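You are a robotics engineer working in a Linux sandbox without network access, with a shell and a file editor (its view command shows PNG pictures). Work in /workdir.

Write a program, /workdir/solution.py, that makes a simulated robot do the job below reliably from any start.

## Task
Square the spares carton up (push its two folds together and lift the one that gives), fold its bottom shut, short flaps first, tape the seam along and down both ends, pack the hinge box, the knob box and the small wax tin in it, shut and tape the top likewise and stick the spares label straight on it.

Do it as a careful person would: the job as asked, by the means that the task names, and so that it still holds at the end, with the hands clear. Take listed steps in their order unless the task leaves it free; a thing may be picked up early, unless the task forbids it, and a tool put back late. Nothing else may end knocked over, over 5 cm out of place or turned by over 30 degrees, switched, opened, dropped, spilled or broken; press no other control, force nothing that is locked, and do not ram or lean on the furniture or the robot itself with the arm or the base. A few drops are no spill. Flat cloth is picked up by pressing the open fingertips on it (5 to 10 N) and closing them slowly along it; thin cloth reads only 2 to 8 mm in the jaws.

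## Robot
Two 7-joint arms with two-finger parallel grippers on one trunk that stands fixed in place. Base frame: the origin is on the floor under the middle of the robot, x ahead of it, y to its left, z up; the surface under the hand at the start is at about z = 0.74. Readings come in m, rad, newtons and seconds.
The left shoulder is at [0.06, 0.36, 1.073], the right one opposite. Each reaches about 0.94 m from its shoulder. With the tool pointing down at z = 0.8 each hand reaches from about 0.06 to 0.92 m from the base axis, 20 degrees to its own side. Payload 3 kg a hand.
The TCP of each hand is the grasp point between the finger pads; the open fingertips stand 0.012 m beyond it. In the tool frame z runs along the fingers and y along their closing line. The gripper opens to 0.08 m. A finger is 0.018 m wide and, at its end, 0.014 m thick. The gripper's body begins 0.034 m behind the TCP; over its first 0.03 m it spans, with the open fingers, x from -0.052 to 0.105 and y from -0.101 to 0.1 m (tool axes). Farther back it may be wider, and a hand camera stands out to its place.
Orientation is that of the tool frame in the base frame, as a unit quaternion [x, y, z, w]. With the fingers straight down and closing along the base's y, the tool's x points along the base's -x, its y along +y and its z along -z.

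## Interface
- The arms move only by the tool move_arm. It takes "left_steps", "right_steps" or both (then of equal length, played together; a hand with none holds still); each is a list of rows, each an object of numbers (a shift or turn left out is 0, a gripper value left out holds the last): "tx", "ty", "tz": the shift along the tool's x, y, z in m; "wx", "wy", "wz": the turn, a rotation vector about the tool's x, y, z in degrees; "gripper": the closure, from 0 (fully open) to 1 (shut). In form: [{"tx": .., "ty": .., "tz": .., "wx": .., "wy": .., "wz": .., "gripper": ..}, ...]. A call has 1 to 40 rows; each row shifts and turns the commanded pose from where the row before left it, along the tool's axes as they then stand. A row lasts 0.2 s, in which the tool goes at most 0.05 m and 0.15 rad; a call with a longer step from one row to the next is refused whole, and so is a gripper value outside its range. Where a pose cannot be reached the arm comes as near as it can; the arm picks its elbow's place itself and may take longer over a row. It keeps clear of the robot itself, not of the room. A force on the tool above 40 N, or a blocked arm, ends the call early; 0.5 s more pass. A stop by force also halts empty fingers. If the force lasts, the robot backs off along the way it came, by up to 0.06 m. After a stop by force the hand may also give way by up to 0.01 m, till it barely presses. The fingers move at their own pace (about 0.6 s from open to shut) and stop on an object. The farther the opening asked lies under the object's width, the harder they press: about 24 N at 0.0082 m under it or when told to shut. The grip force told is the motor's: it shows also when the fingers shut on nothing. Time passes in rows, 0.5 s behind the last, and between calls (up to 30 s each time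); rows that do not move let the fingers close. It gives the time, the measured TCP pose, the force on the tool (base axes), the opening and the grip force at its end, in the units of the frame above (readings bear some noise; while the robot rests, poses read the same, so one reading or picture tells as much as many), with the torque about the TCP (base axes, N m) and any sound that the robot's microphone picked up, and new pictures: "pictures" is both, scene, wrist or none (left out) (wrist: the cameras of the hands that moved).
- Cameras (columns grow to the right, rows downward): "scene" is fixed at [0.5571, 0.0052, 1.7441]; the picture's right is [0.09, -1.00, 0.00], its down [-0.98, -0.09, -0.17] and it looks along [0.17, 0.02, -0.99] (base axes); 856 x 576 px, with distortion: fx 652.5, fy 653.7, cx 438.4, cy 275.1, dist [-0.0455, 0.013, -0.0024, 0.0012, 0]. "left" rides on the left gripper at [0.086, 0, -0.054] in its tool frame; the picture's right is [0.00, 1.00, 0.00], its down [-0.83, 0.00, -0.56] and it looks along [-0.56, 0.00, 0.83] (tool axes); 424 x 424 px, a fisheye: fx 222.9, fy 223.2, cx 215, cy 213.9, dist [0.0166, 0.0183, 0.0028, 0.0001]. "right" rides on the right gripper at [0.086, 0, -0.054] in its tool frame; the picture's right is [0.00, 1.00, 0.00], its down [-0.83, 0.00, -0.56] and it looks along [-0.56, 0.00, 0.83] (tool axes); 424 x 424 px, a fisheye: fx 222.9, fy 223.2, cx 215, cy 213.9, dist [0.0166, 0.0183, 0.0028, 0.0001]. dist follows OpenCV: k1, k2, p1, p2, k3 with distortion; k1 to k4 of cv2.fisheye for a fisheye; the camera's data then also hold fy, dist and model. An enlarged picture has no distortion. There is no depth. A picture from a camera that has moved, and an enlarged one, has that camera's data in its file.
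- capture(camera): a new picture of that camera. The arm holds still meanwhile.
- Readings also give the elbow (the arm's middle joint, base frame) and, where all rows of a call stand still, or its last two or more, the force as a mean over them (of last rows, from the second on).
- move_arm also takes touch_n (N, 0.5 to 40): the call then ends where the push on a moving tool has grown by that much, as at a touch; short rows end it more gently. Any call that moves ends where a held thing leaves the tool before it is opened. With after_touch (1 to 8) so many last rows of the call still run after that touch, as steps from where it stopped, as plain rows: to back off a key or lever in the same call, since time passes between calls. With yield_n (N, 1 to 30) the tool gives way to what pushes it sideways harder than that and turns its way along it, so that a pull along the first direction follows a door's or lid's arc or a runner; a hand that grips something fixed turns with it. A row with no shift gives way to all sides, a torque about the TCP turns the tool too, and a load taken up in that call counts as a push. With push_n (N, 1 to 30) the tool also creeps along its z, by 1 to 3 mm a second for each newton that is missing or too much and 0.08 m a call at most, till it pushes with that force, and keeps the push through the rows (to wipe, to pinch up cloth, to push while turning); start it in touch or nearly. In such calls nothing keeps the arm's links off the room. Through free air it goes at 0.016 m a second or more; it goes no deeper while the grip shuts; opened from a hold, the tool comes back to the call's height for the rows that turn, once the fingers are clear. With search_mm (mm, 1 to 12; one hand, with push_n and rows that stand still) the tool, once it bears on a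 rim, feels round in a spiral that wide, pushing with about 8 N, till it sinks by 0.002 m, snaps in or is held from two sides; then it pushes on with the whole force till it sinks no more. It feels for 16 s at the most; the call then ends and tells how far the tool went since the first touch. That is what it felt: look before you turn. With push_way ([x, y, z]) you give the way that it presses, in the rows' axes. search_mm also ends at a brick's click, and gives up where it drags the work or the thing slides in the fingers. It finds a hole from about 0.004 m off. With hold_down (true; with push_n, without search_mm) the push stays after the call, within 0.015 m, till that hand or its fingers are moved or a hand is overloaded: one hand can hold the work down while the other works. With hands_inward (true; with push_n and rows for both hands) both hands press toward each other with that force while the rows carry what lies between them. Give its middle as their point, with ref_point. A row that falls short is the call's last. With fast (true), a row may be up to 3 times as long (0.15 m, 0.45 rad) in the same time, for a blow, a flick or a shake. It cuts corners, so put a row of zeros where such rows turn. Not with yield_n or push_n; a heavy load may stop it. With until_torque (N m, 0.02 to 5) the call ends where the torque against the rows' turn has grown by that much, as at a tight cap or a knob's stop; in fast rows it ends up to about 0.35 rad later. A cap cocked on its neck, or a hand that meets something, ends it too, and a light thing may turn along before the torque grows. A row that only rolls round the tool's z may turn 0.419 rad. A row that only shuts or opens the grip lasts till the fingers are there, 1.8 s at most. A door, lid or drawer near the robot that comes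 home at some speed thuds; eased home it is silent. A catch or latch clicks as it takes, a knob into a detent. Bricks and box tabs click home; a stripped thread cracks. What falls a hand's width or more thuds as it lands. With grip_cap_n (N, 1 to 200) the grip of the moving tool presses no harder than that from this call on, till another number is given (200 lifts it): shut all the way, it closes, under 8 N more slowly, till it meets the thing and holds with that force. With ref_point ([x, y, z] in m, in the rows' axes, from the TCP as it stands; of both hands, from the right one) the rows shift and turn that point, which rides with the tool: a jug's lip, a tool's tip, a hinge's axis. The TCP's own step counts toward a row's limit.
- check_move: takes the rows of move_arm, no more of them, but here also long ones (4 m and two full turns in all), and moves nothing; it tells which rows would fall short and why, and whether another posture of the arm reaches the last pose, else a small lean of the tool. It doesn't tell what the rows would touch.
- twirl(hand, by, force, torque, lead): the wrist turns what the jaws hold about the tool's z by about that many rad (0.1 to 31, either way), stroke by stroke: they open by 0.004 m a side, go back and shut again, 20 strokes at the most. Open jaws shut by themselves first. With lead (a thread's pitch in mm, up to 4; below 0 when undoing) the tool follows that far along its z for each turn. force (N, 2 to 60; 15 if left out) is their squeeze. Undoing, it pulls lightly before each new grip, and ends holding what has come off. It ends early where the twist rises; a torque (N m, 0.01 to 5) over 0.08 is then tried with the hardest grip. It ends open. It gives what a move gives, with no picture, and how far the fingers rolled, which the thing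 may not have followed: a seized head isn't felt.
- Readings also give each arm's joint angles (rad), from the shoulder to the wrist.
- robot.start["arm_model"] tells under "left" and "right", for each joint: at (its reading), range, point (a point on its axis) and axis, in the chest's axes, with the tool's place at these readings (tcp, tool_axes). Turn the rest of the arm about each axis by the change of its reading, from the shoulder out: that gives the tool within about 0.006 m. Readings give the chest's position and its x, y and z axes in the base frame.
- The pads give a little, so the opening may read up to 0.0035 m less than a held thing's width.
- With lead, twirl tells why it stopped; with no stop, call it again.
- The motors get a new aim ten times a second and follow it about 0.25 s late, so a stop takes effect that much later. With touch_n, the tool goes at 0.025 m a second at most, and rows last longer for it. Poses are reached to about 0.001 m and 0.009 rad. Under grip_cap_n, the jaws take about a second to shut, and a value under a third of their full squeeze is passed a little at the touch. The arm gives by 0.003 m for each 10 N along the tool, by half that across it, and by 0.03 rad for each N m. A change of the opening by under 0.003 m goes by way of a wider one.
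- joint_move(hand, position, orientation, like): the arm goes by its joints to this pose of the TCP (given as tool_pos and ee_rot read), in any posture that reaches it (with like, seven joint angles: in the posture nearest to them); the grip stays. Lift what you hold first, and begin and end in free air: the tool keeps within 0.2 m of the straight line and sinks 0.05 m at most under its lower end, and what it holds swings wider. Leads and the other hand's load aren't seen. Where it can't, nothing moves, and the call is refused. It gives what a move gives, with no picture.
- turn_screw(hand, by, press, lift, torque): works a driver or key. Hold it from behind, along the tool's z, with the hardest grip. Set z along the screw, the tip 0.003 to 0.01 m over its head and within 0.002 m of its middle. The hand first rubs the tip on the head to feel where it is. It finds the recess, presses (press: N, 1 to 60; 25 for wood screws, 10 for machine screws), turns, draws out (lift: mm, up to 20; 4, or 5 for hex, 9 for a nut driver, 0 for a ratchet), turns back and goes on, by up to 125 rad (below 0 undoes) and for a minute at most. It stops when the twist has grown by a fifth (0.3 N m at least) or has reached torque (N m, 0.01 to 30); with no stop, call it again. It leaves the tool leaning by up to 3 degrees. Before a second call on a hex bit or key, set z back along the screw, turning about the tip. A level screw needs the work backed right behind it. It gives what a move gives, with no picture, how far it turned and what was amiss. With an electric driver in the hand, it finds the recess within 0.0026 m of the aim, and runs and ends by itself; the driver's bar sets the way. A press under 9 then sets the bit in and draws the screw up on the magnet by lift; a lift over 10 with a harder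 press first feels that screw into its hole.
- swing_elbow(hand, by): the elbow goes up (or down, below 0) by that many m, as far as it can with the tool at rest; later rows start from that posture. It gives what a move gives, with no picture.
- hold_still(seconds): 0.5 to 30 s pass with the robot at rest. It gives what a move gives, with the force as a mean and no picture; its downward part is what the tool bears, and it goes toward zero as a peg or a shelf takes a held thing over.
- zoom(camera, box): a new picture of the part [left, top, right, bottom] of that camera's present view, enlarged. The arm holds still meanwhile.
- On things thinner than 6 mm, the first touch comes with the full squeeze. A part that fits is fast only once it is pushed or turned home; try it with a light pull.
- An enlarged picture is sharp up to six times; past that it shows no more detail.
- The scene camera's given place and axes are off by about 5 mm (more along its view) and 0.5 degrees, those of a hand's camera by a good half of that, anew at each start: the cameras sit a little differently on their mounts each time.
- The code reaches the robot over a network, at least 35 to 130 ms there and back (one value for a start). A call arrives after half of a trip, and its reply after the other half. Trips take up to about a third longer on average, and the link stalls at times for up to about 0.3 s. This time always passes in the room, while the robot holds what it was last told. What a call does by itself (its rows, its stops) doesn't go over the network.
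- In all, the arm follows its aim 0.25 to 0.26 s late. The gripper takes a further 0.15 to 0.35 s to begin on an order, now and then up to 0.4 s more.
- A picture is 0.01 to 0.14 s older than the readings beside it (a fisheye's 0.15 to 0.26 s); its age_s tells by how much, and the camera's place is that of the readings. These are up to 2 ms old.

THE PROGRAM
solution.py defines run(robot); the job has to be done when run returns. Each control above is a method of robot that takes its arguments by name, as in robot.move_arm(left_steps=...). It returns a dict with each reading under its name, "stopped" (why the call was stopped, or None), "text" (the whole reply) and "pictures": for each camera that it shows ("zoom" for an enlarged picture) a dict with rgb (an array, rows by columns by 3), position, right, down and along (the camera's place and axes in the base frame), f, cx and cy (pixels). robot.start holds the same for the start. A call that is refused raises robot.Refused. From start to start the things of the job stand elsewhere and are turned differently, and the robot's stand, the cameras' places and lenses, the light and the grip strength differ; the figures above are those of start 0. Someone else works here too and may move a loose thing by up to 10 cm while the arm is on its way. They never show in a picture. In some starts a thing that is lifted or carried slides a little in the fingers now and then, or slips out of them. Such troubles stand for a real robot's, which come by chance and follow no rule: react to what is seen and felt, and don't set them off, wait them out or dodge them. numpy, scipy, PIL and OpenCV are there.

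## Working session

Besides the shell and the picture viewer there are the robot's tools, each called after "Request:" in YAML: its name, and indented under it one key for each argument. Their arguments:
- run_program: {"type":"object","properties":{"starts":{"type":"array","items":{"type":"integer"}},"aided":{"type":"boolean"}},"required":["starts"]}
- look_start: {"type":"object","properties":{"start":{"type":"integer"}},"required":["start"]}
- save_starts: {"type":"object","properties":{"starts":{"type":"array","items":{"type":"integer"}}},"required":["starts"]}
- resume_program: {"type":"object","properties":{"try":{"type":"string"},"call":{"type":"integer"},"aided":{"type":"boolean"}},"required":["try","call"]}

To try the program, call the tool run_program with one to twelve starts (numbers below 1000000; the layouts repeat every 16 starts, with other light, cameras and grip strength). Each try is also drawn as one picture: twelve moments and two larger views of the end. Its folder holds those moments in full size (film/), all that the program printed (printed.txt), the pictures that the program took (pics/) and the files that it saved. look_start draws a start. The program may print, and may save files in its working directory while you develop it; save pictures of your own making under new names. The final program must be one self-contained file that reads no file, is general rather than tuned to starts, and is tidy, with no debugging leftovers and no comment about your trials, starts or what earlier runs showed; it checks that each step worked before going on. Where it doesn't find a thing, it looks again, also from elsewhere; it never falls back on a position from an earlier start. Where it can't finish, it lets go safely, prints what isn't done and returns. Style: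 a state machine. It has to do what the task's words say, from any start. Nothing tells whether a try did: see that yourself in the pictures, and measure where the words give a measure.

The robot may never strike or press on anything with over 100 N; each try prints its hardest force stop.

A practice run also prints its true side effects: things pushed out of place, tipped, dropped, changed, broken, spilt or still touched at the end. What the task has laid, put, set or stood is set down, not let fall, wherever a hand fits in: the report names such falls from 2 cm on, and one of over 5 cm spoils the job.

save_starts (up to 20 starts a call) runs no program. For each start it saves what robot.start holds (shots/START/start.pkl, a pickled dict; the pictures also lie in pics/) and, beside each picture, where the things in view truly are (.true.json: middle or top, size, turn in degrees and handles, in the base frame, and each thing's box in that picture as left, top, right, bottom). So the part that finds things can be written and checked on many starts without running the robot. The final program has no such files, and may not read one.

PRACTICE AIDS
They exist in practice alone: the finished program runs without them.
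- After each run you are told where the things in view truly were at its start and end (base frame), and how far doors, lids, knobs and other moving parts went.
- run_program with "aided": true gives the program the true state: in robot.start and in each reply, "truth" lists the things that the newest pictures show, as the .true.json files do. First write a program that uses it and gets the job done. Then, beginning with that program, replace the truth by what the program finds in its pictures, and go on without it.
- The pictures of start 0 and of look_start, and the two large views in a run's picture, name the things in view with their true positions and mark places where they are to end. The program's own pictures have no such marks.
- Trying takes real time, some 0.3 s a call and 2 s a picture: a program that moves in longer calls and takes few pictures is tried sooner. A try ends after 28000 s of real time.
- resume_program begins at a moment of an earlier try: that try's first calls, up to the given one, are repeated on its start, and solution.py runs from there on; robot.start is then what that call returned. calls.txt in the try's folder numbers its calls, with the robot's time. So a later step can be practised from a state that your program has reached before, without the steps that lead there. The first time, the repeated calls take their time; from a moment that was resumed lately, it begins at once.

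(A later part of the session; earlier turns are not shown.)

```bash
cd /workdir; cat src/p2.py
```

```text
# ---------------------------------------------------------------------------------------------- sight

# Each colour has a measure of the logarithms of red, green and blue, about 1 on it and 0 around it, that tells
# it apart in any light, and weights for the plain values, which put its edges in the right place.
COLOURS = {
    "card": (lambda r, g, b: (r - b + 0.3) / 0.75, (1, 0, -1)),
    "shaded card": (lambda r, g, b: (r - b + 0.35) / 0.6 + np.clip(5 - b, 0, 1) / 2, (1, 0, -1)),
    "green": (lambda r, g, b: (g - 0.7 * r - 0.3 * b - 0.3 * np.maximum(r - b, 0)) / 0.35, (-1.5, 1, -0.3)),
    "blue": (lambda r, g, b: (1.5 * b - r / 2 - g - 0.1) / 0.7, (-1, -0.7, 1)),
    "yellow": (lambda r, g, b: np.minimum((g - r / 2 - b / 2) / 0.35, (r - b + 0.2) / 0.8), (0.5, 0.5, -1)),
    "red": (lambda r, g, b: (r / 2 + b / 2 - g) / 0.4, (0.7, -1, 0.3)),
    "white": (lambda r, g, b: (r - np.log(70)) / 0.9 - 2 * np.maximum(np.abs(r - b) - 0.3, 0), (1, 0, 0)),
}


class View:
    """One picture of a hand's camera. `mount` corrects the camera's stated place (a shift and a turn)."""

    def __init__(self, hand, picture, mount, width):
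        self.hand, self.mount, self.picture = hand, mount, picture
        self.position = np.array(picture["position"])
        self.axes = np.column_stack([unit(picture[axis]) for axis in ("right", "down", "along")])
        self.centre = np.array([picture["cx"], picture["cy"]]) - 0.5
        self.rgb = np.asarray(picture["rgb"], np.float32)
        self.gap = picture["f"] * np.arctan(width / 0.22) - 10
        self.maps = {}

    def colour(self, name):
        if name not in self.maps:
            measure, weights = COLOURS[name]
            likeness = np.clip(measure(*np.log(np.moveaxis(self.rgb, 2, 0) + 6)), -0.2, 1.3)
            self.maps[name] = np.dstack([likeness, self.rgb @ weights]).astype(np.float32)
        return self.maps[name]

    def pixels(self, points, mount=None):
        mount = self.mount if mount is None else mount
        rays = (points - self.position) @ self.axes
        x, y, z = np.moveaxis(rays + mount[:3] + np.cross(mount[3:], rays), -1, 0)
        radius = np.hypot(x, y) + 1e-12
        angle = np.arctan2(radius, z)
        scale = angle * np.polyval([*self.picture["dist"][::-1], 1], angle ** 2) / radius
        return self.centre + np.stack([self.picture["f"] * scale * x, self.picture["fy"] * scale * y], -1)

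    def shows(self, pixels):
        """Which pixels lie in the picture and clear of the camera's own hand."""
        right, low = np.moveaxis(pixels - self.centre, -1, 0)
        framed = (np.abs(right) < 203) & (low > -208) & (np.hypot(right, low) < 235)
        return framed & ((low < 48) | ((low < 115) & (np.abs(right) < self.gap)))

    def read(self, colour, pixels):
        """A colour's likeness and its plain weighted value at a grid of pixels."""
        grid = pixels.astype(np.float32)
        values = cv2.remap(self.colour(colour), grid, None, cv2.INTER_LINEAR, borderMode=cv2.BORDER_REPLICATE)
        return np.moveaxis(values, 2, 0)

    def warmth(self, points):
        """How much redder than blue a grid of points looks."""
        rgb = cv2.remap(self.rgb, self.pixels(points).astype(np.float32), None, cv2.INTER_LINEAR) + 6
        return np.log(rgb[..., 0] / rgb[..., 2])

    def outline(self, solids):
        """Spots along the outline of some convex solids: two corners each and the share of the way between."""
        corners = np.concatenate(solids)
        rays = (corners - self.position) @ axes(corners.mean(0) - self.position, self.axes[:, 0])
        flat = (self.picture["f"] * rays[:, :2] / np.maximum(rays[:, 2:], 0.02)).astype(np.float32)
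        ends = np.cumsum([0] + [len(solid) for solid in solids])
        hulls = [low + cv2.convexHull(flat[low:high], returnPoints=False).ravel() for low, high in zip(ends, ends[1:])]
        first = np.concatenate(hulls)
        second = np.concatenate([np.roll(hull, -1) for hull in hulls])
        sides = flat[second] - flat[first]
        lengths = np.linalg.norm(sides, axis=1) + 1e-6
        outward = np.column_stack([sides[:, 1], -sides[:, 0]]) / lengths[:, None]
        along = np.interp(np.arange(1, lengths.sum(), 3), np.cumsum([0, *lengths]), range(len(first) + 1))
        side, share = along.astype(int), along % 1
        beside = flat[first[side]] + share[:, None] * sides[side] + 2.5 * outward[side]
        beyond = beside @ outward.T - np.sum(flat[first] * outward, 1)
        free = np.maximum.reduceat(beyond, np.cumsum([0] + [len(hull) for hull in hulls[:-1]]), 1).min(1) > 0
        return first[side[free]], second[side[free]], share[free, None]

    def match(self, colour, solids, reach):
        """Looks for the colour's edge within `reach` pixels of each spot of the solids' outline."""
        first, second, share = self.outline(solids)
        corners = np.concatenate(solids)
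        spots = corners[first] + share * (corners[second] - corners[first])
        pixels = self.pixels(spots)
        ahead = self.pixels(spots + 0.01 * (corners[second] - corners[first])) - pixels
        normals = np.column_stack([ahead[:, 1], -ahead[:, 0]]) / (np.linalg.norm(ahead, axis=1)[:, None] + 1e-9)
        offsets = np.arange(-reach - 1, reach + 2)
        lines = self.read(colour, pixels[:, None] + np.arange(-reach - 4, reach + 5)[:, None] * normals[:, None])
        means = (lines[..., :-2] + lines[..., 1:-1] + lines[..., 2:]) / 3
        inside, (drop, steps) = means[0, :, :-4], means[..., :-4] - means[..., 4:]
        merit = (inside > 0.4) * np.clip(drop, 0, 0.5) * np.sqrt(np.maximum(steps, 0))
        peaks = (steps[:, 1:-1] >= steps[:, :-2]) & (steps[:, 1:-1] > steps[:, 2:])
        merit = merit[:, 1:-1] * peaks * np.exp(-0.5 * (offsets[1:-1] / reach) ** 2)
        row, top = np.arange(len(merit)), 1 + np.argmax(merit, 1)
        before, peak, after = (steps[row, top + k] for k in (-1, 0, 1))
        offset = offsets[top] + np.clip((after - before) / (2 * np.maximum(2 * peak - before - after, 1e-3)), -1, 1)
        edges = pixels + offset[:, None] * normals
        shown = self.shows(pixels)
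        found = shown & self.shows(edges) & (merit.max(1) > 0) & (drop[row, top] > 0.15) & (peak > 12)
        return Match(first[found], second[found], share[found], edges[found], normals[found], shown.sum(), len(shown))


@dataclass
class Match:
    """Edges found in a picture for spots on an outline, and how many spots were in sight, of how many."""
    first: np.ndarray
    second: np.ndarray
    share: np.ndarray
    edges: np.ndarray
    normals: np.ndarray
    shown: int
    spots: int

    def misses(self, view, corners, mount):
        spots = corners[self.first] + self.share * (corners[self.second] - corners[self.first])
        return np.sum((view.pixels(spots, mount) - self.edges) * self.normals, 1)


def fit(views, colour, model, guess, spread, reaches=(10, 6, 4, 3), aligning=False):
    """Adjusts the numbers of a model (numbers -> convex solids) till its outline lies on the colour's edges.

    `spread` says how far each number may be from the guess. When aligning, six more numbers for each hand
    follow the model's own: its camera's mount. Returns the numbers and the share of the outline that fits.
    """
    guess, spread = np.array(guess, float), np.array(spread, float)
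    own = len(guess) - 12 * aligning

    def misses(numbers):
        corners = np.concatenate(model(numbers[:own]))
        mounts = dict(zip(SIDE, numbers[own:].reshape(-1, 6)))
        return np.concatenate([match.misses(view, corners, mounts.get(view.hand))
                               for view, match in zip(views, matches)])

    numbers = guess.copy()
    for reach in reaches:
        matches = [view.match(colour, model(numbers[:own]), reach) for view in views]
        miss = misses(numbers)
        slopes = np.column_stack([(misses(numbers + nudge) - miss) * 100 for nudge in np.diag(spread / 100)])
        change = np.zeros(len(guess))
        for scale in reach * np.array([1, 0.5, 0.3, 0.2]):
            weights = 0.3 / (1 + ((miss + slopes @ change) / scale) ** 2) ** 2
            change = -np.linalg.solve(slopes.T * weights @ slopes + np.eye(len(guess)),
                                      slopes.T * weights @ miss + (numbers - guess) / spread)
        numbers += change * spread
    shown = max(sum(match.shown for match in matches), 0.8 * min(match.spots for match in matches), 1)
    return numbers, np.sum(np.abs(misses(numbers)) < 1.5) / shown


def best(fits):
    return max(fits, key=lambda result: result[1])


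def block(xs, ys, zs):
    return np.array(list(product(xs, ys, zs)), float)


def drum(x, y, radius, zs):
    return np.array([[x + radius * cos(angle), y + radius * sin(angle), z] for angle in range(0, 360, 15) for z in zs])


@dataclass(frozen=True, eq=False)
class Thing:
    """Something that lies level, known by the solids in it that have one colour (`in_shade`: if its sides are dark)."""
    name: str
    colour: str
    solids: tuple
    yaws: range
    size: tuple = ()
    in_shade: tuple = ()

    def model(self, place, shaded=False):
        frame = standing(*place)
        return [carry(frame, solid) for solid in (self.in_shade if shaded else self.solids)]

    def gap(self, place, points):
        """How far points lie from the thing's footprint, seen from above."""
        local = (np.asarray(points)[..., :2] - place[:2]) @ rot(Z, place[2])[:2, :2]
        return np.linalg.norm(np.maximum(np.abs(local) - np.array(self.size[:2]) / 2, 0), axis=-1)

    def rim(self, place, length=0.0, width=0.0):
        """Points round the footprint, made longer and wider by so much."""
        spots = block((-0.5, 0, 0.5), (-0.5, 0, 0.5), [0]) * np.add(self.size, (length, width, 0))
        return carry(standing(*place), spots)

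    def fit(self, views, place):
        """The place near this one that best fits the views, and how well it fits."""
        return best(fit(views, self.colour, partial(self.model, shaded=shaded), place, [0.02, 0.02, 10, 0.0001], (8, 5, 3, 3))
                    for shaded in {False, bool(self.in_shade)})

    def search(self, views):
        """The best place (x, y, yaw, z) anywhere on the table, and how well it fits."""
        return best(self.fit(views, place) for view in views for place in self.candidates(view))

    def candidates(self, view):
        """The places where a stencil of the thing best fits the view, spread out as a map of the table."""
        corners = np.concatenate(self.solids)
        radius = np.linalg.norm(corners[:, :2], axis=1).max()
        cell = max(0.003, radius / 35)
        xs, ys = np.meshgrid(np.arange(0.36, 1.15, cell), np.arange(-0.8, 0.8, cell))
        pixels = view.pixels(np.stack([xs, ys, np.full_like(xs, TABLE + corners[:, 2].max())], -1))
        chart = np.where(view.shows(pixels), view.read(self.colour, pixels)[0], np.float32(0.3))
        half = int(radius / cell) + 4
        responses = []
        for yaw in self.yaws:
            stencil = np.zeros((2 * half + 1,) * 2, np.float32)
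            for solid in self.solids:
                cells = np.rint((solid @ rot(Z, yaw).T)[:, :2] / cell + half).astype(np.int32)
                cv2.fillConvexPoly(stencil, cv2.convexHull(cells), 1)
            border = cv2.dilate(stencil, np.ones((5, 5))) - stencil
            responses.append(cv2.filter2D(chart, -1, stencil / stencil.sum() - border / border.sum()))
        response, turned = np.where(xs > 0.5, np.max(responses, 0), -1), np.argmax(responses, 0)
        for _ in range(2):
            top = np.unravel_index(np.argmax(response), response.shape)
            yield np.array([xs[top], ys[top], self.yaws[turned[top]], TABLE])
            response[np.hypot(xs - xs[top], ys - ys[top]) < radius] = -1


def printed_box(name, colour, length, width, height):
    """A small box, known by the coloured patch on its lid."""
    patch = block((-0.4 * length, 0.4 * length), (-0.35 * width, 0.35 * width), [height])
    return Thing(name, colour, (patch,), range(0, 180, 15), (length, width, height))


HINGES = printed_box("hinge box", "green", 0.1, 0.048, 0.03)
KNOBS = printed_box("knob box", "blue", 0.085, 0.052, 0.036)
TIN = Thing("small wax tin", "yellow", (drum(0, 0, 0.028, (0.002, 0.034)),), range(1), (0.056, 0.056, 0.034),
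            in_shade=(drum(0, 0, 0.028, [0.033]),))
ITEMS = (KNOBS, HINGES, TIN)
GUN = Thing("tape gun", "red", (block((-0.1535, -0.03), (-0.026, -0.006), (0.018, 0.04)),
                                drum(0.037, 0.009, 0.037, [0.052])), range(0, 360, 10))
FEEDER_HEIGHT = 0.075
LABEL = Thing("spares label", "white", (block((-0.038, 0.038), (-0.057, 0.057), [FEEDER_HEIGHT]),), range(-170, 0, 10))
FLAT = Thing("flat carton", "card", (block((-0.1285, 0.1285), (0.03, 0.191), (0.004, 0.009)),
                                     block((-0.1315, 0.1315), (-0.191, 0.03), (0.008, 0.0125))),
             range(-60, 61, 6), (0.262, 0.38, 0.0125))

# The opened carton: inside half sizes, board and flaps. Its frame has x along the seam and the front wall at -y.
HALF_LENGTH, HALF_WIDTH, BOARD, FLAP = 0.11, 0.08, 0.0035, 0.08


@dataclass(frozen=True)
class Carton:
    """The opened carton: `lying` on its front wall, standing `inverted` on its top flaps, or `upright`.

    `shear` is the angle at its corners. The flaps that are uppermost (when lying, those toward the robot)
    are at 0 in line with their walls and at 90 when shut; `ends` are the short ones at -x and +x.
    """
    posture: str
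    x: float
    y: float
    yaw: float
    shear: float = 90
    front: float = 0
    back: float = 0
    ends: tuple = (0, 0)

    @property
    def frame(self):
        level = standing(self.x, self.y, self.yaw)
        if self.posture != "lying":
            return level
        return level @ pose([0.131, 0, BOARD + HALF_WIDTH * sin(self.shear)], axes(-X, -Y))

    @property
    def long_hinge(self):
        return 0.103 if self.posture == "upright" else 0.182

    @property
    def short_hinge(self):
        return self.long_hinge - 0.0035

    @property
    def top(self):
        return self.long_hinge + BOARD / 2

    def numbers(self):
        return [self.x, self.y, self.yaw, self.shear, self.front, self.back, *self.ends]

    def adjusted(self, numbers):
        return Carton(self.posture, *numbers[:6], tuple(numbers[6:]))

    def solids(self):
        across = np.array([cos(self.shear), sin(self.shear), 0])
        plates = [(-HALF_WIDTH * across, X, HALF_LENGTH, self.long_hinge, self.front),
                  (HALF_WIDTH * across, -X, HALF_LENGTH, self.long_hinge, self.back),
                  (-HALF_LENGTH * X, -across, HALF_WIDTH, self.short_hinge, self.ends[0]),
                  (HALF_LENGTH * X, across, HALF_WIDTH, self.short_hinge, self.ends[1])]
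        solids = []
        for middle, along, half, hinge, fold in plates:
            out = np.cross(along, Z)
            wall = block((-half - 0.002, half + 0.002), (0, BOARD), (self.long_hinge - hinge, hinge))
            flap = block((0.002 - half, half - 0.002), (-BOARD / 2, BOARD / 2), (0, FLAP)) @ rot(X, fold).T
            solids += [middle + solid @ [along, out, Z] for solid in (wall, flap + [0, BOARD / 2, hinge])]
        if self.posture == "upright":
            solids.append(block((-HALF_LENGTH, HALF_LENGTH), (-HALF_WIDTH, HALF_WIDTH), (0, 0.007)))
        frame = self.frame
        return [carry(frame, solid) for solid in solids]

    def fit(self, views):
        """The carton that best fits the views, starting from this one, and how well it fits.

        The views tell little about an upright front flap, so one that has not been folded is taken as straight.
        """
        front, slack = (-2.5, 0.5) if abs(self.front) < 10 else (self.front, 12)
        numbers, score = fit(views, "shaded card", lambda numbers: self.adjusted(numbers).solids(),
                             replace(self, front=front).numbers(), [0.03, 0.03, 10, 8, slack, 12, 10, 10],
                             (18, 14, 10, 7, 5, 3, 3))
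        return self.adjusted(numbers), score

    def taped(self, views):
        """The share of the seam that has tape across it, which is of a warmer colour than the board beside it."""
        spots = carry(self.frame, block(np.linspace(-0.1, 0.1, 41), (-0.055, -0.008, 0.008, 0.055), [self.top]))
        warmth = np.mean([view.warmth(spots.reshape(-1, 4, 3)) for view in views], 0)
        return np.mean(warmth[:, 1:3].min(1) > np.median(warmth[:, ::3]) + 0.25)
```

```bash
cd /workdir; sed -n 1,470p src/p3.py
```

```text
# ------------------------------------------------------------------------------- hand poses for the work

STATION_X = 0.64
TRAVEL_Z = 1.07
GUN_WEIGHT = 4.1
GUN_ROLLER = np.array([0.141, -0.05, 0.029])
ROLLER_RADIUS = 0.012
TAPE_END = 0.047
HANDLE = 0.022
GUN_GRASP = pose([-0.036, -0.016, 0.029], down(0))


def aloft(hand_pose, height=TRAVEL_Z):
    """The same pose, raised to a height from which the hand can travel."""
    return raised(hand_pose, max(height - hand_pose[2, 3], 0))


def on_folds(flat, middle, left_rise, right_rise, squeeze, left_lean, right_lean):
    """Both hands, with their fingers' edges on the folds of a carton whose two lower walls rise in a V."""
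    crease = np.array([0, middle, 0.004])
    left = crease + 2 * HALF_LENGTH * np.array([0, cos(left_rise), sin(left_rise)])
    right = crease + 2 * HALF_WIDTH * np.array([0, -cos(right_rise), sin(right_rise)])
    inward = squeeze * unit(right - left)
    return on_fold(flat, 1, left + inward, left_lean), on_fold(flat, -1, right - inward, right_lean)


def on_fold(flat, side, point, lean):
    return flat @ touching(point, rot(X, -side * lean) @ down(90 * side), across=FINGER_HALF_WIDTH)


def on_short_flap(carton, side, shear, fold, radius, off=0.0):
    """The open hand, leaning outward, with its inner finger on the outside of a short flap."""
    along = -np.array([cos(shear), sin(shear), 0])
    out = side * np.cross(along, Z)
    point = (-side * HALF_LENGTH * X + carton.short_hinge * Z + 0.01 * side * along
             + radius * (cos(fold) * Z - sin(fold) * out) + (BOARD + off) * (cos(fold) * out + sin(fold) * Z))
    rotation = axes(-cos(35) * Z - sin(35) * out, along)
    return carton.frame @ touching(point, rotation, along=-np.sign(rotation[:, 1] @ out) * (OPEN / 2 + FINGER_THICKNESS))


def on_long_flap(carton, side, fold, radius, lean, off=0.0, inside=False):
    """The half open hand, leaning outward, with both fingers on one face of a long flap."""
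    out = side * Y
    normal = (-1 if inside else 1) * (cos(fold) * out + sin(fold) * Z)
    point = (HALF_WIDTH * out + carton.long_hinge * Z + radius * (cos(fold) * Z - sin(fold) * out)
             + (off if inside else off + BOARD) * normal)
    rotation = axes(-cos(lean) * Z - sin(lean) * out, out)
    return carton.frame @ touching(point, rotation, across=-FINGER_HALF_WIDTH * np.sign(rotation[:, 0] @ normal))


def on_front_edge(carton, fold, radius):
    """The fingers' ends on the front flap's free edge: pushed there, the carton does not slide away."""
    point = np.array([0, -HALF_WIDTH, carton.long_hinge]) + rot(X, -fold) @ [0, -0.002, radius]
    return carton.frame @ touching(point, axes(sin(32) * Y - cos(32) * Z, -Y))


def on_front_corner(carton, fold, width):
    """One finger on the front flap; as the flap shuts, the other comes to lie against the wall under it."""
    hinge = np.array([0, -HALF_WIDTH - BOARD / 2, carton.long_hinge])
    point = hinge + rot(X, -fold) @ [0, -BOARD / 2, width * cos(42) - BOARD]
    return carton.frame @ touching(point, rot(X, 42) @ down(0), along=width / 2)


def with_gun(carton, roller, x, height, slope, y):
    """The hand that holds the gun's roller at a point over the seam, the gun sloping down away from the robot."""
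    forward, up = cos(slope) * X - sin(slope) * Z, sin(slope) * X + cos(slope) * Z
    rotation = np.column_stack([forward, up, np.cross(forward, up)])
    return carton.frame @ pose([x, y, carton.top + height] - rotation @ roller, rotation) @ GUN_GRASP


def on_long_walls(carton, height, roll, slope, gap):
    """Both open hands, pointing at each other, with their fingers' ends on the two long walls."""
    reach = HALF_WIDTH + BOARD + gap + FINGER_HALF_WIDTH * abs(sin(slope))
    height += FINGER_HALF_WIDTH * (1 - cos(slope))
    return tuple(carton.frame @ touching([0, side * reach, height],
                                         rot(Y, roll) @ rot(X, side * slope) @ axes(-side * Y, Z)) for side in (1, -1))


def in_carton(carton, x, height, roll):
    """The hand, which only just fits, inside the carton; a roll swings its fingers toward the near end."""
    return carton.frame @ pose([x - 0.068 * sin(roll), -0.025, height], rot(Y, roll) @ down(-90))


def pinching(frame, x, height, pitch, width=0.0):
    """The hand that slopes down along a frame's x, with the inner edge of its lower fingertip at a point."""
    rotation = axes(cos(pitch) * X - sin(pitch) * Z, -Y)
    return frame @ touching([x, 0, height], rotation, along=-np.sign(rotation[2, 1]) * width / 2)


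# -------------------------------------------------------------------------------------------- the job

class Job:
    """The state machine. Each state does one step, checks it and returns the state that follows."""

    MOST_TRIES = 5
    MOST_VISITS = 25

    def __init__(self, robot):
        self.arms = Arms(robot)
        self.mounts = {hand: np.zeros(6) for hand in SIDE}
        self.places = {}
        self.held = {}
        self.carton = None
        self.prospect = None
        self.roller = GUN_ROLLER
        self.gun_home = None
        self.station_y = None
        self.unpacked = list(ITEMS)
        self.undone = ["square the carton up", "fold the bottom shut", "tape the bottom", "pack the carton",
                       "fold the top shut", "tape the top", "stick the label on"]

    def run(self):
        state, visits, setbacks = self.survey, Counter(), Counter()
        while state:
            stage = state, len(self.undone)
            visits[stage] += 1
            try:
                state = self.step(state) if visits[stage] <= self.MOST_VISITS else None
            except (Setback, self.arms.robot.Refused) as setback:
                print(f"{state.__name__}: {setback}")
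                setbacks[stage] += 1
                self.let_go()
                state = self.take_stock if setbacks[stage] < self.MOST_TRIES else None
        print(f"Not done: {', '.join(self.undone)}." if self.undone else "The carton is packed, shut and labelled.")

    def step(self, state):
        return state()

    def tick_off(self, step):
        if step in self.undone:
            self.undone.remove(step)

    def is_done(self, step):
        return step not in self.undone

    @property
    def face(self):
        """Which face of the carton is uppermost."""
        return "top" if self.carton.posture == "upright" else "bottom"

    def let_go(self):
        """Takes both hands up out of the work and sets down what they hold; a hand that steadies the carton is last."""
        for hand in ("right", "left"):
            try:
                thing, _ = self.held.get(hand, (None, None))
                if thing and self.arms.width(hand) < 0.015:
                    self.forget(hand)
                    if thing is GUN and self.gun_home is None:
                        self.gun_home = self.places[GUN]
                elif thing is GUN:
                    self.put_gun_back()
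                elif not thing and 0.001 < self.arms.width(hand) < 0.01:
                    self.arms.grip(hand, 0.03)
                self.arms.move(**{hand: aloft(self.arms.at(hand))}, step=0.02)
                if hand in self.held:
                    self.set_down(hand, self.places[thing])
            except (Setback, self.arms.robot.Refused) as setback:
                print(f"while letting go: {setback}")

    def both(self, pairs, **options):
        """Moves the two hands together through (left, right) pairs of poses."""
        left, right = zip(*pairs)
        return self.arms.move(left, right, **options)

    # Looking.

    def views(self, width=None, **ways):
        """Takes hands to places and a picture from each."""
        self.arms.move(**ways, width=width)
        self.arms.rest(*ways, pictures="wrist")
        pictures = self.arms.reply["pictures"]
        return [View(hand, pictures[hand], self.mounts[hand], self.arms.width(hand)) for hand in ways]

    def table_views(self):
        """Ever new views of the whole table."""
        for x, y, yaw in ((0.72, 0.26, 0), (0.78, 0.42, -25), (0.78, 0.13, 0)):
            yield self.views(**{hand: [aloft(self.arms.at(hand)), gaze([x, y * side, TABLE], yaw * side, 12, 0.47)]
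                                for hand, side in SIDE.items()})

    def locate(self, thing, views):
        """Looks for a thing in some views, first where it was, and notes its place. Returns whether it was seen."""
        place, score = thing.fit(views, self.places[thing]) if thing in self.places else (None, 0)
        if score < 0.65:
            place, score = best([thing.search(views), (place, score)])
        if thing in ITEMS and not self.carton and FLAT in self.places and FLAT.gap(self.places[FLAT], place) == 0:
            place, score = thing.fit(views, [*place[:3], TABLE + FLAT.size[2]])
        if score > 0.45:
            self.places[thing] = place
        return score > 0.45

    def find(self, things):
        """Searches the table for things, from more places if need be. Returns the first views."""
        first = None
        for views in self.table_views():
            first = first or views
            things = [thing for thing in things if not self.locate(thing, views)]
            if not things:
                return first
        raise Setback(f"the {things[0].name} is not to be seen")

    def close_in(self, hand, thing, look_from, width):
        """Looks at a thing from close by till it is seen to lie where the hand is aimed."""
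        for _ in range(4):
            expected = self.places[thing]
            spot = look_from(expected)
            way = [aloft(spot, min(self.arms.at(hand)[2, 3], TRAVEL_Z)), spot]
            if not self.locate(thing, self.views(**{hand: way}, width=width)):
                break
            if np.linalg.norm(self.places[thing][:2] - expected[:2]) < 0.012:
                return self.places[thing]
        raise Setback(f"the {thing.name} is not where it was")

    def inspect(self):
        """Looks at the opened carton with both cameras and sees whether it is as in prospect or still as it was."""
        guesses = [guess for guess in (self.prospect, self.carton) if guess]
        middle = [guesses[0].x, guesses[0].y, TABLE + 0.7 * guesses[0].long_hinge]
        for swing in (60, 35):
            views = self.views(**{hand: [aloft(self.arms.at(hand)), gaze(middle, -swing * side, 27, 0.42)]
                                  for hand, side in SIDE.items()})
            for hand in SIDE:
                self.arms.lift_elbow(hand)
            carton, score = best(guess.fit(views) for guess in guesses)
            for guess, x, y in product(guesses, (0, -0.06, 0.06), (0, -0.06, 0.06)):
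                if score < 0.65:
                    carton, score = best([(carton, score), replace(guess, x=guess.x + x, y=guess.y + y).fit(views)])
            moved = (replace(guess, x=carton.x, y=carton.y, yaw=carton.yaw) for guess in guesses)
            carton, score = best([(carton, score), *(guess.fit(views) for guess in moved)])
            # Shut and bottom up, it has the outline of an open one that is upright: the tape tells them apart.
            if carton.posture == "inverted" and self.is_done("tape the bottom") and carton.taped(views) < 0.5:
                carton, score = Carton("upright", carton.x, carton.y, carton.yaw).fit(views)
            if score > 0.5:
                self.carton, self.prospect = carton, None
                return views
        raise Setback("the carton is not as it should be")

    # Handling loose things.

    def grasp_for(self, hand, item, place, most_lean=35):
        """The most upright grasp of an item that the arm reaches, or None."""
        centre = carry(standing(*place), [0, 0, item.size[2] - 0.004])
        away = heading(centre - self.arms.shoulder(hand))
        yaws = away + np.arange(0, 360, 30) if item is TIN else place[2] + np.array([0, 180])
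        others = [other for other in self.unpacked if other is not item]
        for lean in range(0, most_lean + 1, 5):
            options = []
            for yaw in yaws:
                pitch, roll = lean * np.clip(2 * cos(away - yaw), -1, 1), min(lean, 12) * sin(away - yaw)
                grasp = pose(centre + 0.0001 * lean * Z, rot(Z, yaw) @ rot(Y, -pitch) @ rot(X, roll) @ down(0))
                if pitch <= 20 and self.arms.reaches(hand, grasp, 0.005):
                    fingers = carry(grasp, [[0, -0.045, 0], [0, 0.045, 0]])
                    room = min([0.025] + [other.gap(self.places[other], fingers).min() for other in others])
                    options.append((room - 0.00002 * abs(wrap(yaw - away + 60 * SIDE[hand])), grasp))
            if options:
                return max(options, key=lambda option: option[0])[1]
        return None

    def pick_up(self, hand, thing, grasp_at, width):
        """Grasps a thing that is `width` wide and lifts it a little; `grasp_at` gives the grasp for its place."""
        def grasp_or_stop(place):
            if (grasp := grasp_at(place)) is None:
                raise Setback(f"the {thing.name} is out of reach")
            return grasp

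        place = self.close_in(hand, thing, lambda place: backed(grasp_or_stop(place), 0.12), OPEN)
        grasp = grasp_or_stop(place)
        self.arms.move(**{hand: backed(grasp, 0.035)}, step=0.025, width=width + 0.022)
        if self.arms.move(**{hand: grasp}, step=0.01, touch_n=8):
            raise Setback(f"the fingers came down on something by the {thing.name}")
        if abs(self.arms.grip(hand, 0) - width) > 0.005:
            self.arms.grip(hand, OPEN)
            raise Setback(f"the fingers missed the {thing.name}")
        self.held[hand] = thing, np.linalg.inv(standing(*place)) @ self.arms.at(hand)
        self.arms.load[hand] = GUN_WEIGHT if thing is GUN else 1.3
        self.arms.move(**{hand: raised(grasp, 0.06)}, step=0.012)
        if self.arms.width(hand) < width - 0.006:
            raise Setback(f"the {thing.name} slipped out")

    def forget(self, hand):
        self.held.pop(hand, None)
        self.arms.load[hand] = 0.0

    def release(self, hand):
        """Opens the fingers just enough to leave what they hold."""
        self.forget(hand)
        self.arms.grip(hand, self.arms.width(hand) + 0.016)

    def set_down(self, hand, place):
        thing, grasp = self.held[hand]
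        target = standing(*place) @ grasp
        self.arms.move(**{hand: [aloft(target, self.arms.at(hand)[2, 3]), raised(target, 0.025)]}, step=0.03, turn=0.1)
        self.arms.move(**{hand: raised(target, -0.006)}, touch_n=1.5 + self.arms.load[hand] * 0.6)
        self.release(hand)
        self.places[thing] = place
        self.arms.move(**{hand: backed(self.arms.at(hand), 0.09)}, step=0.025)

    def room_at(self, item, place):
        """How far an item at a place, with fingers at its sides, would be from the other things."""
        rim = np.concatenate([item.rim(place), item.rim(place, -item.size[0], 0.04)])
        others = [(other, self.places[other]) for other in (*self.unpacked, FLAT) if other is not item]
        return min(other.gap(where, rim).min() for other, where in others)

    def is_parked(self, item, place):
        """Whether an item is out of the way of the work and can be picked from straight above."""
        return (item.rim(place)[:, 1].min() > self.station_y + 0.24
                and FLAT.gap(self.places[FLAT], item.rim(place)).min() > 0.025
                and self.grasp_for("left", item, place, 5) is not None)

    def parking_place(self, item):
        """The roomiest place to the left of the work for the item that the left hand holds."""
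        now, shoulder = self.places[item], self.arms.shoulder("left")
        options = []
        for x, y, turn in product(np.arange(0.57, 0.83, 0.025), np.arange(0.28, 0.46, 0.025), (0, 40, -40)):
            y += self.station_y
            place = np.array([x, y, now[2] + turn + heading([x, y] - shoulder[:2]) - heading(now[:2] - shoulder[:2]), TABLE])
            rim = item.rim(place)
            if rim[:, 0].min() > 0.53 and self.station_y + 0.25 < rim[:, 1].min() and rim[:, 1].max() < self.station_y + 0.49:
                cost = 0.02 * np.linalg.norm(place[:2] - now[:2]) + 0.00005 * abs(turn)
                options.append((cost - min(self.room_at(item, place), 0.045), place))
        for _, place in sorted(options, key=lambda option: option[0]):
            if (self.arms.reaches("left", standing(*place) @ self.held["left"][1], 0.01) and self.is_parked(item, place)
                    and self.grasp_for("left", item, place + [0.01, 0, 0, 0], 0) is not None):
                return place
        raise Setback(f"there is no room for the {item.name}")

    def pull_nearer(self, item):
        """Slides an item that is too far off to be grasped toward the robot, with the fingertips on its lid."""
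        hand = min(SIDE, key=lambda hand: np.linalg.norm(self.places[item][:2] - self.arms.shoulder(hand)[:2]))

        def contact(place):
            away = heading(place[:2] - self.arms.shoulder(hand)[:2])
            for forward, lean in product((0.006, -0.002, -0.01, -0.016), (30, 45)):
                spot = standing(*place[:2], away, place[3]) @ touching(
                    [forward, 0, item.size[2]], rot(Y, -lean) @ down(180), across=-FINGER_HALF_WIDTH)
                if self.arms.reaches(hand, spot):
                    return spot
            raise Setback(f"the {item.name} is out of reach")

        def merit(shift):
            graspable = self.grasp_for(hand, item, place + 0.8 * shift, 30) is not None
            return graspable, min(self.room_at(item, place + shift), 0.01) - 0.05 * np.linalg.norm(shift)

        place = self.close_in(hand, item, lambda place: backed(contact(place), 0.12), OPEN)
        back = heading(self.arms.shoulder(hand)[:2] - place[:2])
        shift = max((length * np.array([cos(back + swerve), sin(back + swerve), 0, 0])
                     for length in (0.03, 0.045, 0.06, 0.08) for swerve in (0, 30, -30, 55, -55)), key=merit)
        spot = contact(place)
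        self.arms.move(**{hand: raised(spot, 0.015)}, step=0.025, width=0)
        self.arms.move(**{hand: spot}, step=0.008)
        self.arms.push(hand, -Z, 7)
        self.arms.move(**{hand: shifted(self.arms.aim[hand], [*shift[:2], 0])}, step=0.008)
        self.arms.move(**{hand: backed(raised(self.arms.aim[hand], 0.02), 0.06)}, step=0.02)
        self.places[item] = place + shift
        if not self.locate(item, self.views(**{hand: backed(spot, 0.13)}, width=OPEN)):
            raise Setback(f"the {item.name} is not where it was")
        if np.linalg.norm((self.places[item] - place)[:2]) < 0.006:
            raise Setback(f"the {item.name} will not slide")

    # The states.

    def survey(self):
        """Finds everything, learns from the flat carton how the cameras sit and chooses where to work."""
        views = self.find([FLAT, GUN, LABEL, *ITEMS])
        x, y = self.places[FLAT][:2]
        for reach, yaw, tilt in ((0.17, 70, -8), (0, -60, 27)):
            views += self.views(**{hand: gaze([x, y + reach * side, TABLE + 0.04], yaw * side, tilt, 0.42)
                                   for hand, side in SIDE.items()})
        numbers, score = fit(views, FLAT.colour, FLAT.model, [*self.places[FLAT], *np.zeros(12)],
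                             [0.02, 0.02, 5, 0.0001] + ([0.002] * 3 + [0.004] * 3) * 2, (6, 4, 3, 3), aligning=True)
        if score < 0.55:
            raise Setback("the views of the flat carton do not agree")
        self.places[FLAT] = numbers[:4]
        for hand, mount in zip(SIDE, numbers[4:].reshape(2, 6)):
            self.mounts[hand][:] = mount
        roller = carry(standing(*self.places[GUN]), [[0.141, -0.05, 0], [0.037, 0.008, 0]])[:, 1] + [0.013, 0.054]
        feeder = carry(standing(*self.places[LABEL]), block((-0.06, 0.06), (-0.03, 0.085), [0]))[:, 1]
        self.station_y = max(roller.max() + 0.27, feeder.max() + 0.24, -0.05)
        return self.clear_space

    def clear_space(self):
        """Brings the things to be packed to the left of the work and within easy reach, the nearest first."""
        waiting = [item for item in ITEMS if not self.is_parked(item, self.places[item])]
        if not waiting:
            return self.place_flat
        item = min(waiting, key=lambda item: self.places[item][0])
        hand = next((hand for hand in SIDE if self.grasp_for(hand, item, self.places[item]) is not None), None)
        self.stand_by(*SIDE)
        if hand is None:
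            self.pull_nearer(item)
            return self.clear_space
        self.pick_up(hand, item, lambda place: self.grasp_for(hand, item, place), item.size[1])
        if hand == "left":
            self.set_down(hand, self.parking_place(item))
        else:
            x, y, _ = carry(standing(*self.places[FLAT]), [0, -0.03, 0])
            self.set_down(hand, np.array([x, y, self.places[item][2], TABLE + FLAT.size[2]]))
        return self.clear_space

    def stand_by(self, *hands):
        """Takes hands up and out of the way."""
        self.arms.move(**{hand: [aloft(self.arms.at(hand), TABLE + 0.2),
                                 pose([0.55, self.station_y + 0.33 * SIDE[hand], 1.1], down(-50 * SIDE[hand]))]
                          for hand in hands})
        for hand in hands:
            self.arms.lift_elbow(hand)

    def look_at_flat(self):
        x, y = self.places[FLAT][:2]
        views = self.views(**{hand: [aloft(self.arms.at(hand), TABLE + 0.2), gaze([x, y + 0.12 * side, TABLE], 0, 8, 0.34)]
                              for hand, side in SIDE.items()})
        for hand in SIDE:
            self.arms.lift_elbow(hand)
        if not self.locate(FLAT, views):
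            self.find([FLAT])
        return self.places[FLAT]

    def place_flat(self):
        """Slides the flat carton to the station, square to the robot."""
        target = np.array([STATION_X + 0.005, self.station_y, 0, TABLE])

        def hands(place, height):
            return [standing(*place) @ touching([0, 0.135 * side, top + height], down(60 * side))
                    for side, top in ((1, 0.009), (-1, 0.0125))]

        for _ in range(3):
            place = self.look_at_flat()
            if np.linalg.norm(place[:2] - target[:2]) < 0.012 and abs(place[2]) < 4:
                return self.square_up
            self.both([hands(place, 0.03)], width=0.04)
            self.both([hands(place, -0.003)], step=0.008)
            self.both([hands(target, -0.003)], step=0.012)
            self.both([hands(target, 0.03)], step=0.02)
            self.places[FLAT] = target
        raise Setback("the flat carton will not slide")

    def square_up(self):
        """Pushes the two folds together, lifts the left one, which gives, and works the tube past square."""
        flat = standing(*self.places[FLAT])

        def at_folds(gap, left_height=0.0, right_height=0.0):
            return (on_fold(flat, 1, [0, 0.19 + gap, 0.003 + left_height], 5),
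                    on_fold(flat, -1, [0, -0.19 - gap, 0.0095 + right_height], 7))

        self.both([at_folds(0.012, 0.035, 0.035)], width=0.04)
        self.both([at_folds(0.012)], step=0.008)
        self.both([at_folds(0.009)], step=0.008)
        self.both([at_folds(-0.012)], step=0.004)
        if min(side * self.arms.force(hand)[1] for hand, side in SIDE.items()) < 8:
            self.both([at_folds(0.012)], step=0.008)
            raise Setback("the fingers missed the folds")
        self.both([at_folds(-0.0125, 0.03)], step=0.004)
        self.both([on_folds(flat, *row) for row in (
            (-0.03, 11, 6, 0.007, 5, 12), (-0.03, 15, 13, 0.005, 10, 20), (-0.03, 21, 21, 0.004, 16, 28),
            (-0.03, 28, 28, 0.003, 22, 35), (-0.03, 36, 35, 0.002, 28, 40), (-0.03, 45, 43, 0.002, 33, 44),
            (-0.03, 54, 50, 0.002, 38, 45), (-0.03, 68, 67, 0.002, 45, 45))], step=0.014)
        self.both([on_folds(flat, -0.04, 50, 52, 0.001, 35, 45), on_folds(flat, -0.06, 35, 50, 0.001, 28, 45)], step=0.014)
        left, right = on_folds(flat, -0.09, 5, 50, 0.001, 22, 45)
        self.both([on_folds(flat, -0.08, 20, 50, 0.001, 24, 45), (left, right)], step=0.014)
        self.arms.move(right=shifted(right, [0, -0.06, -0.01]), step=0.008)
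        self.arms.move(left=shifted(left, [0, 0.03, 0]), step=0.008)
        self.both([(pose([0.6, self.places[FLAT][1] + 0.26, 1.02], down(45)),
                    pose([0.6, self.places[FLAT][1] - 0.3, 1.05], down(-45)))])
        if not self.sees_tube():
            raise Setback("the carton did not open")
        return self.stand_up

    def sees_tube(self):
        """Looks whether the flat carton has opened into a tube."""
        x, y, yaw, _ = self.places[FLAT]
        self.prospect = Carton("lying", x, y - 0.03, yaw, shear=55)
        with suppress(Setback):
```

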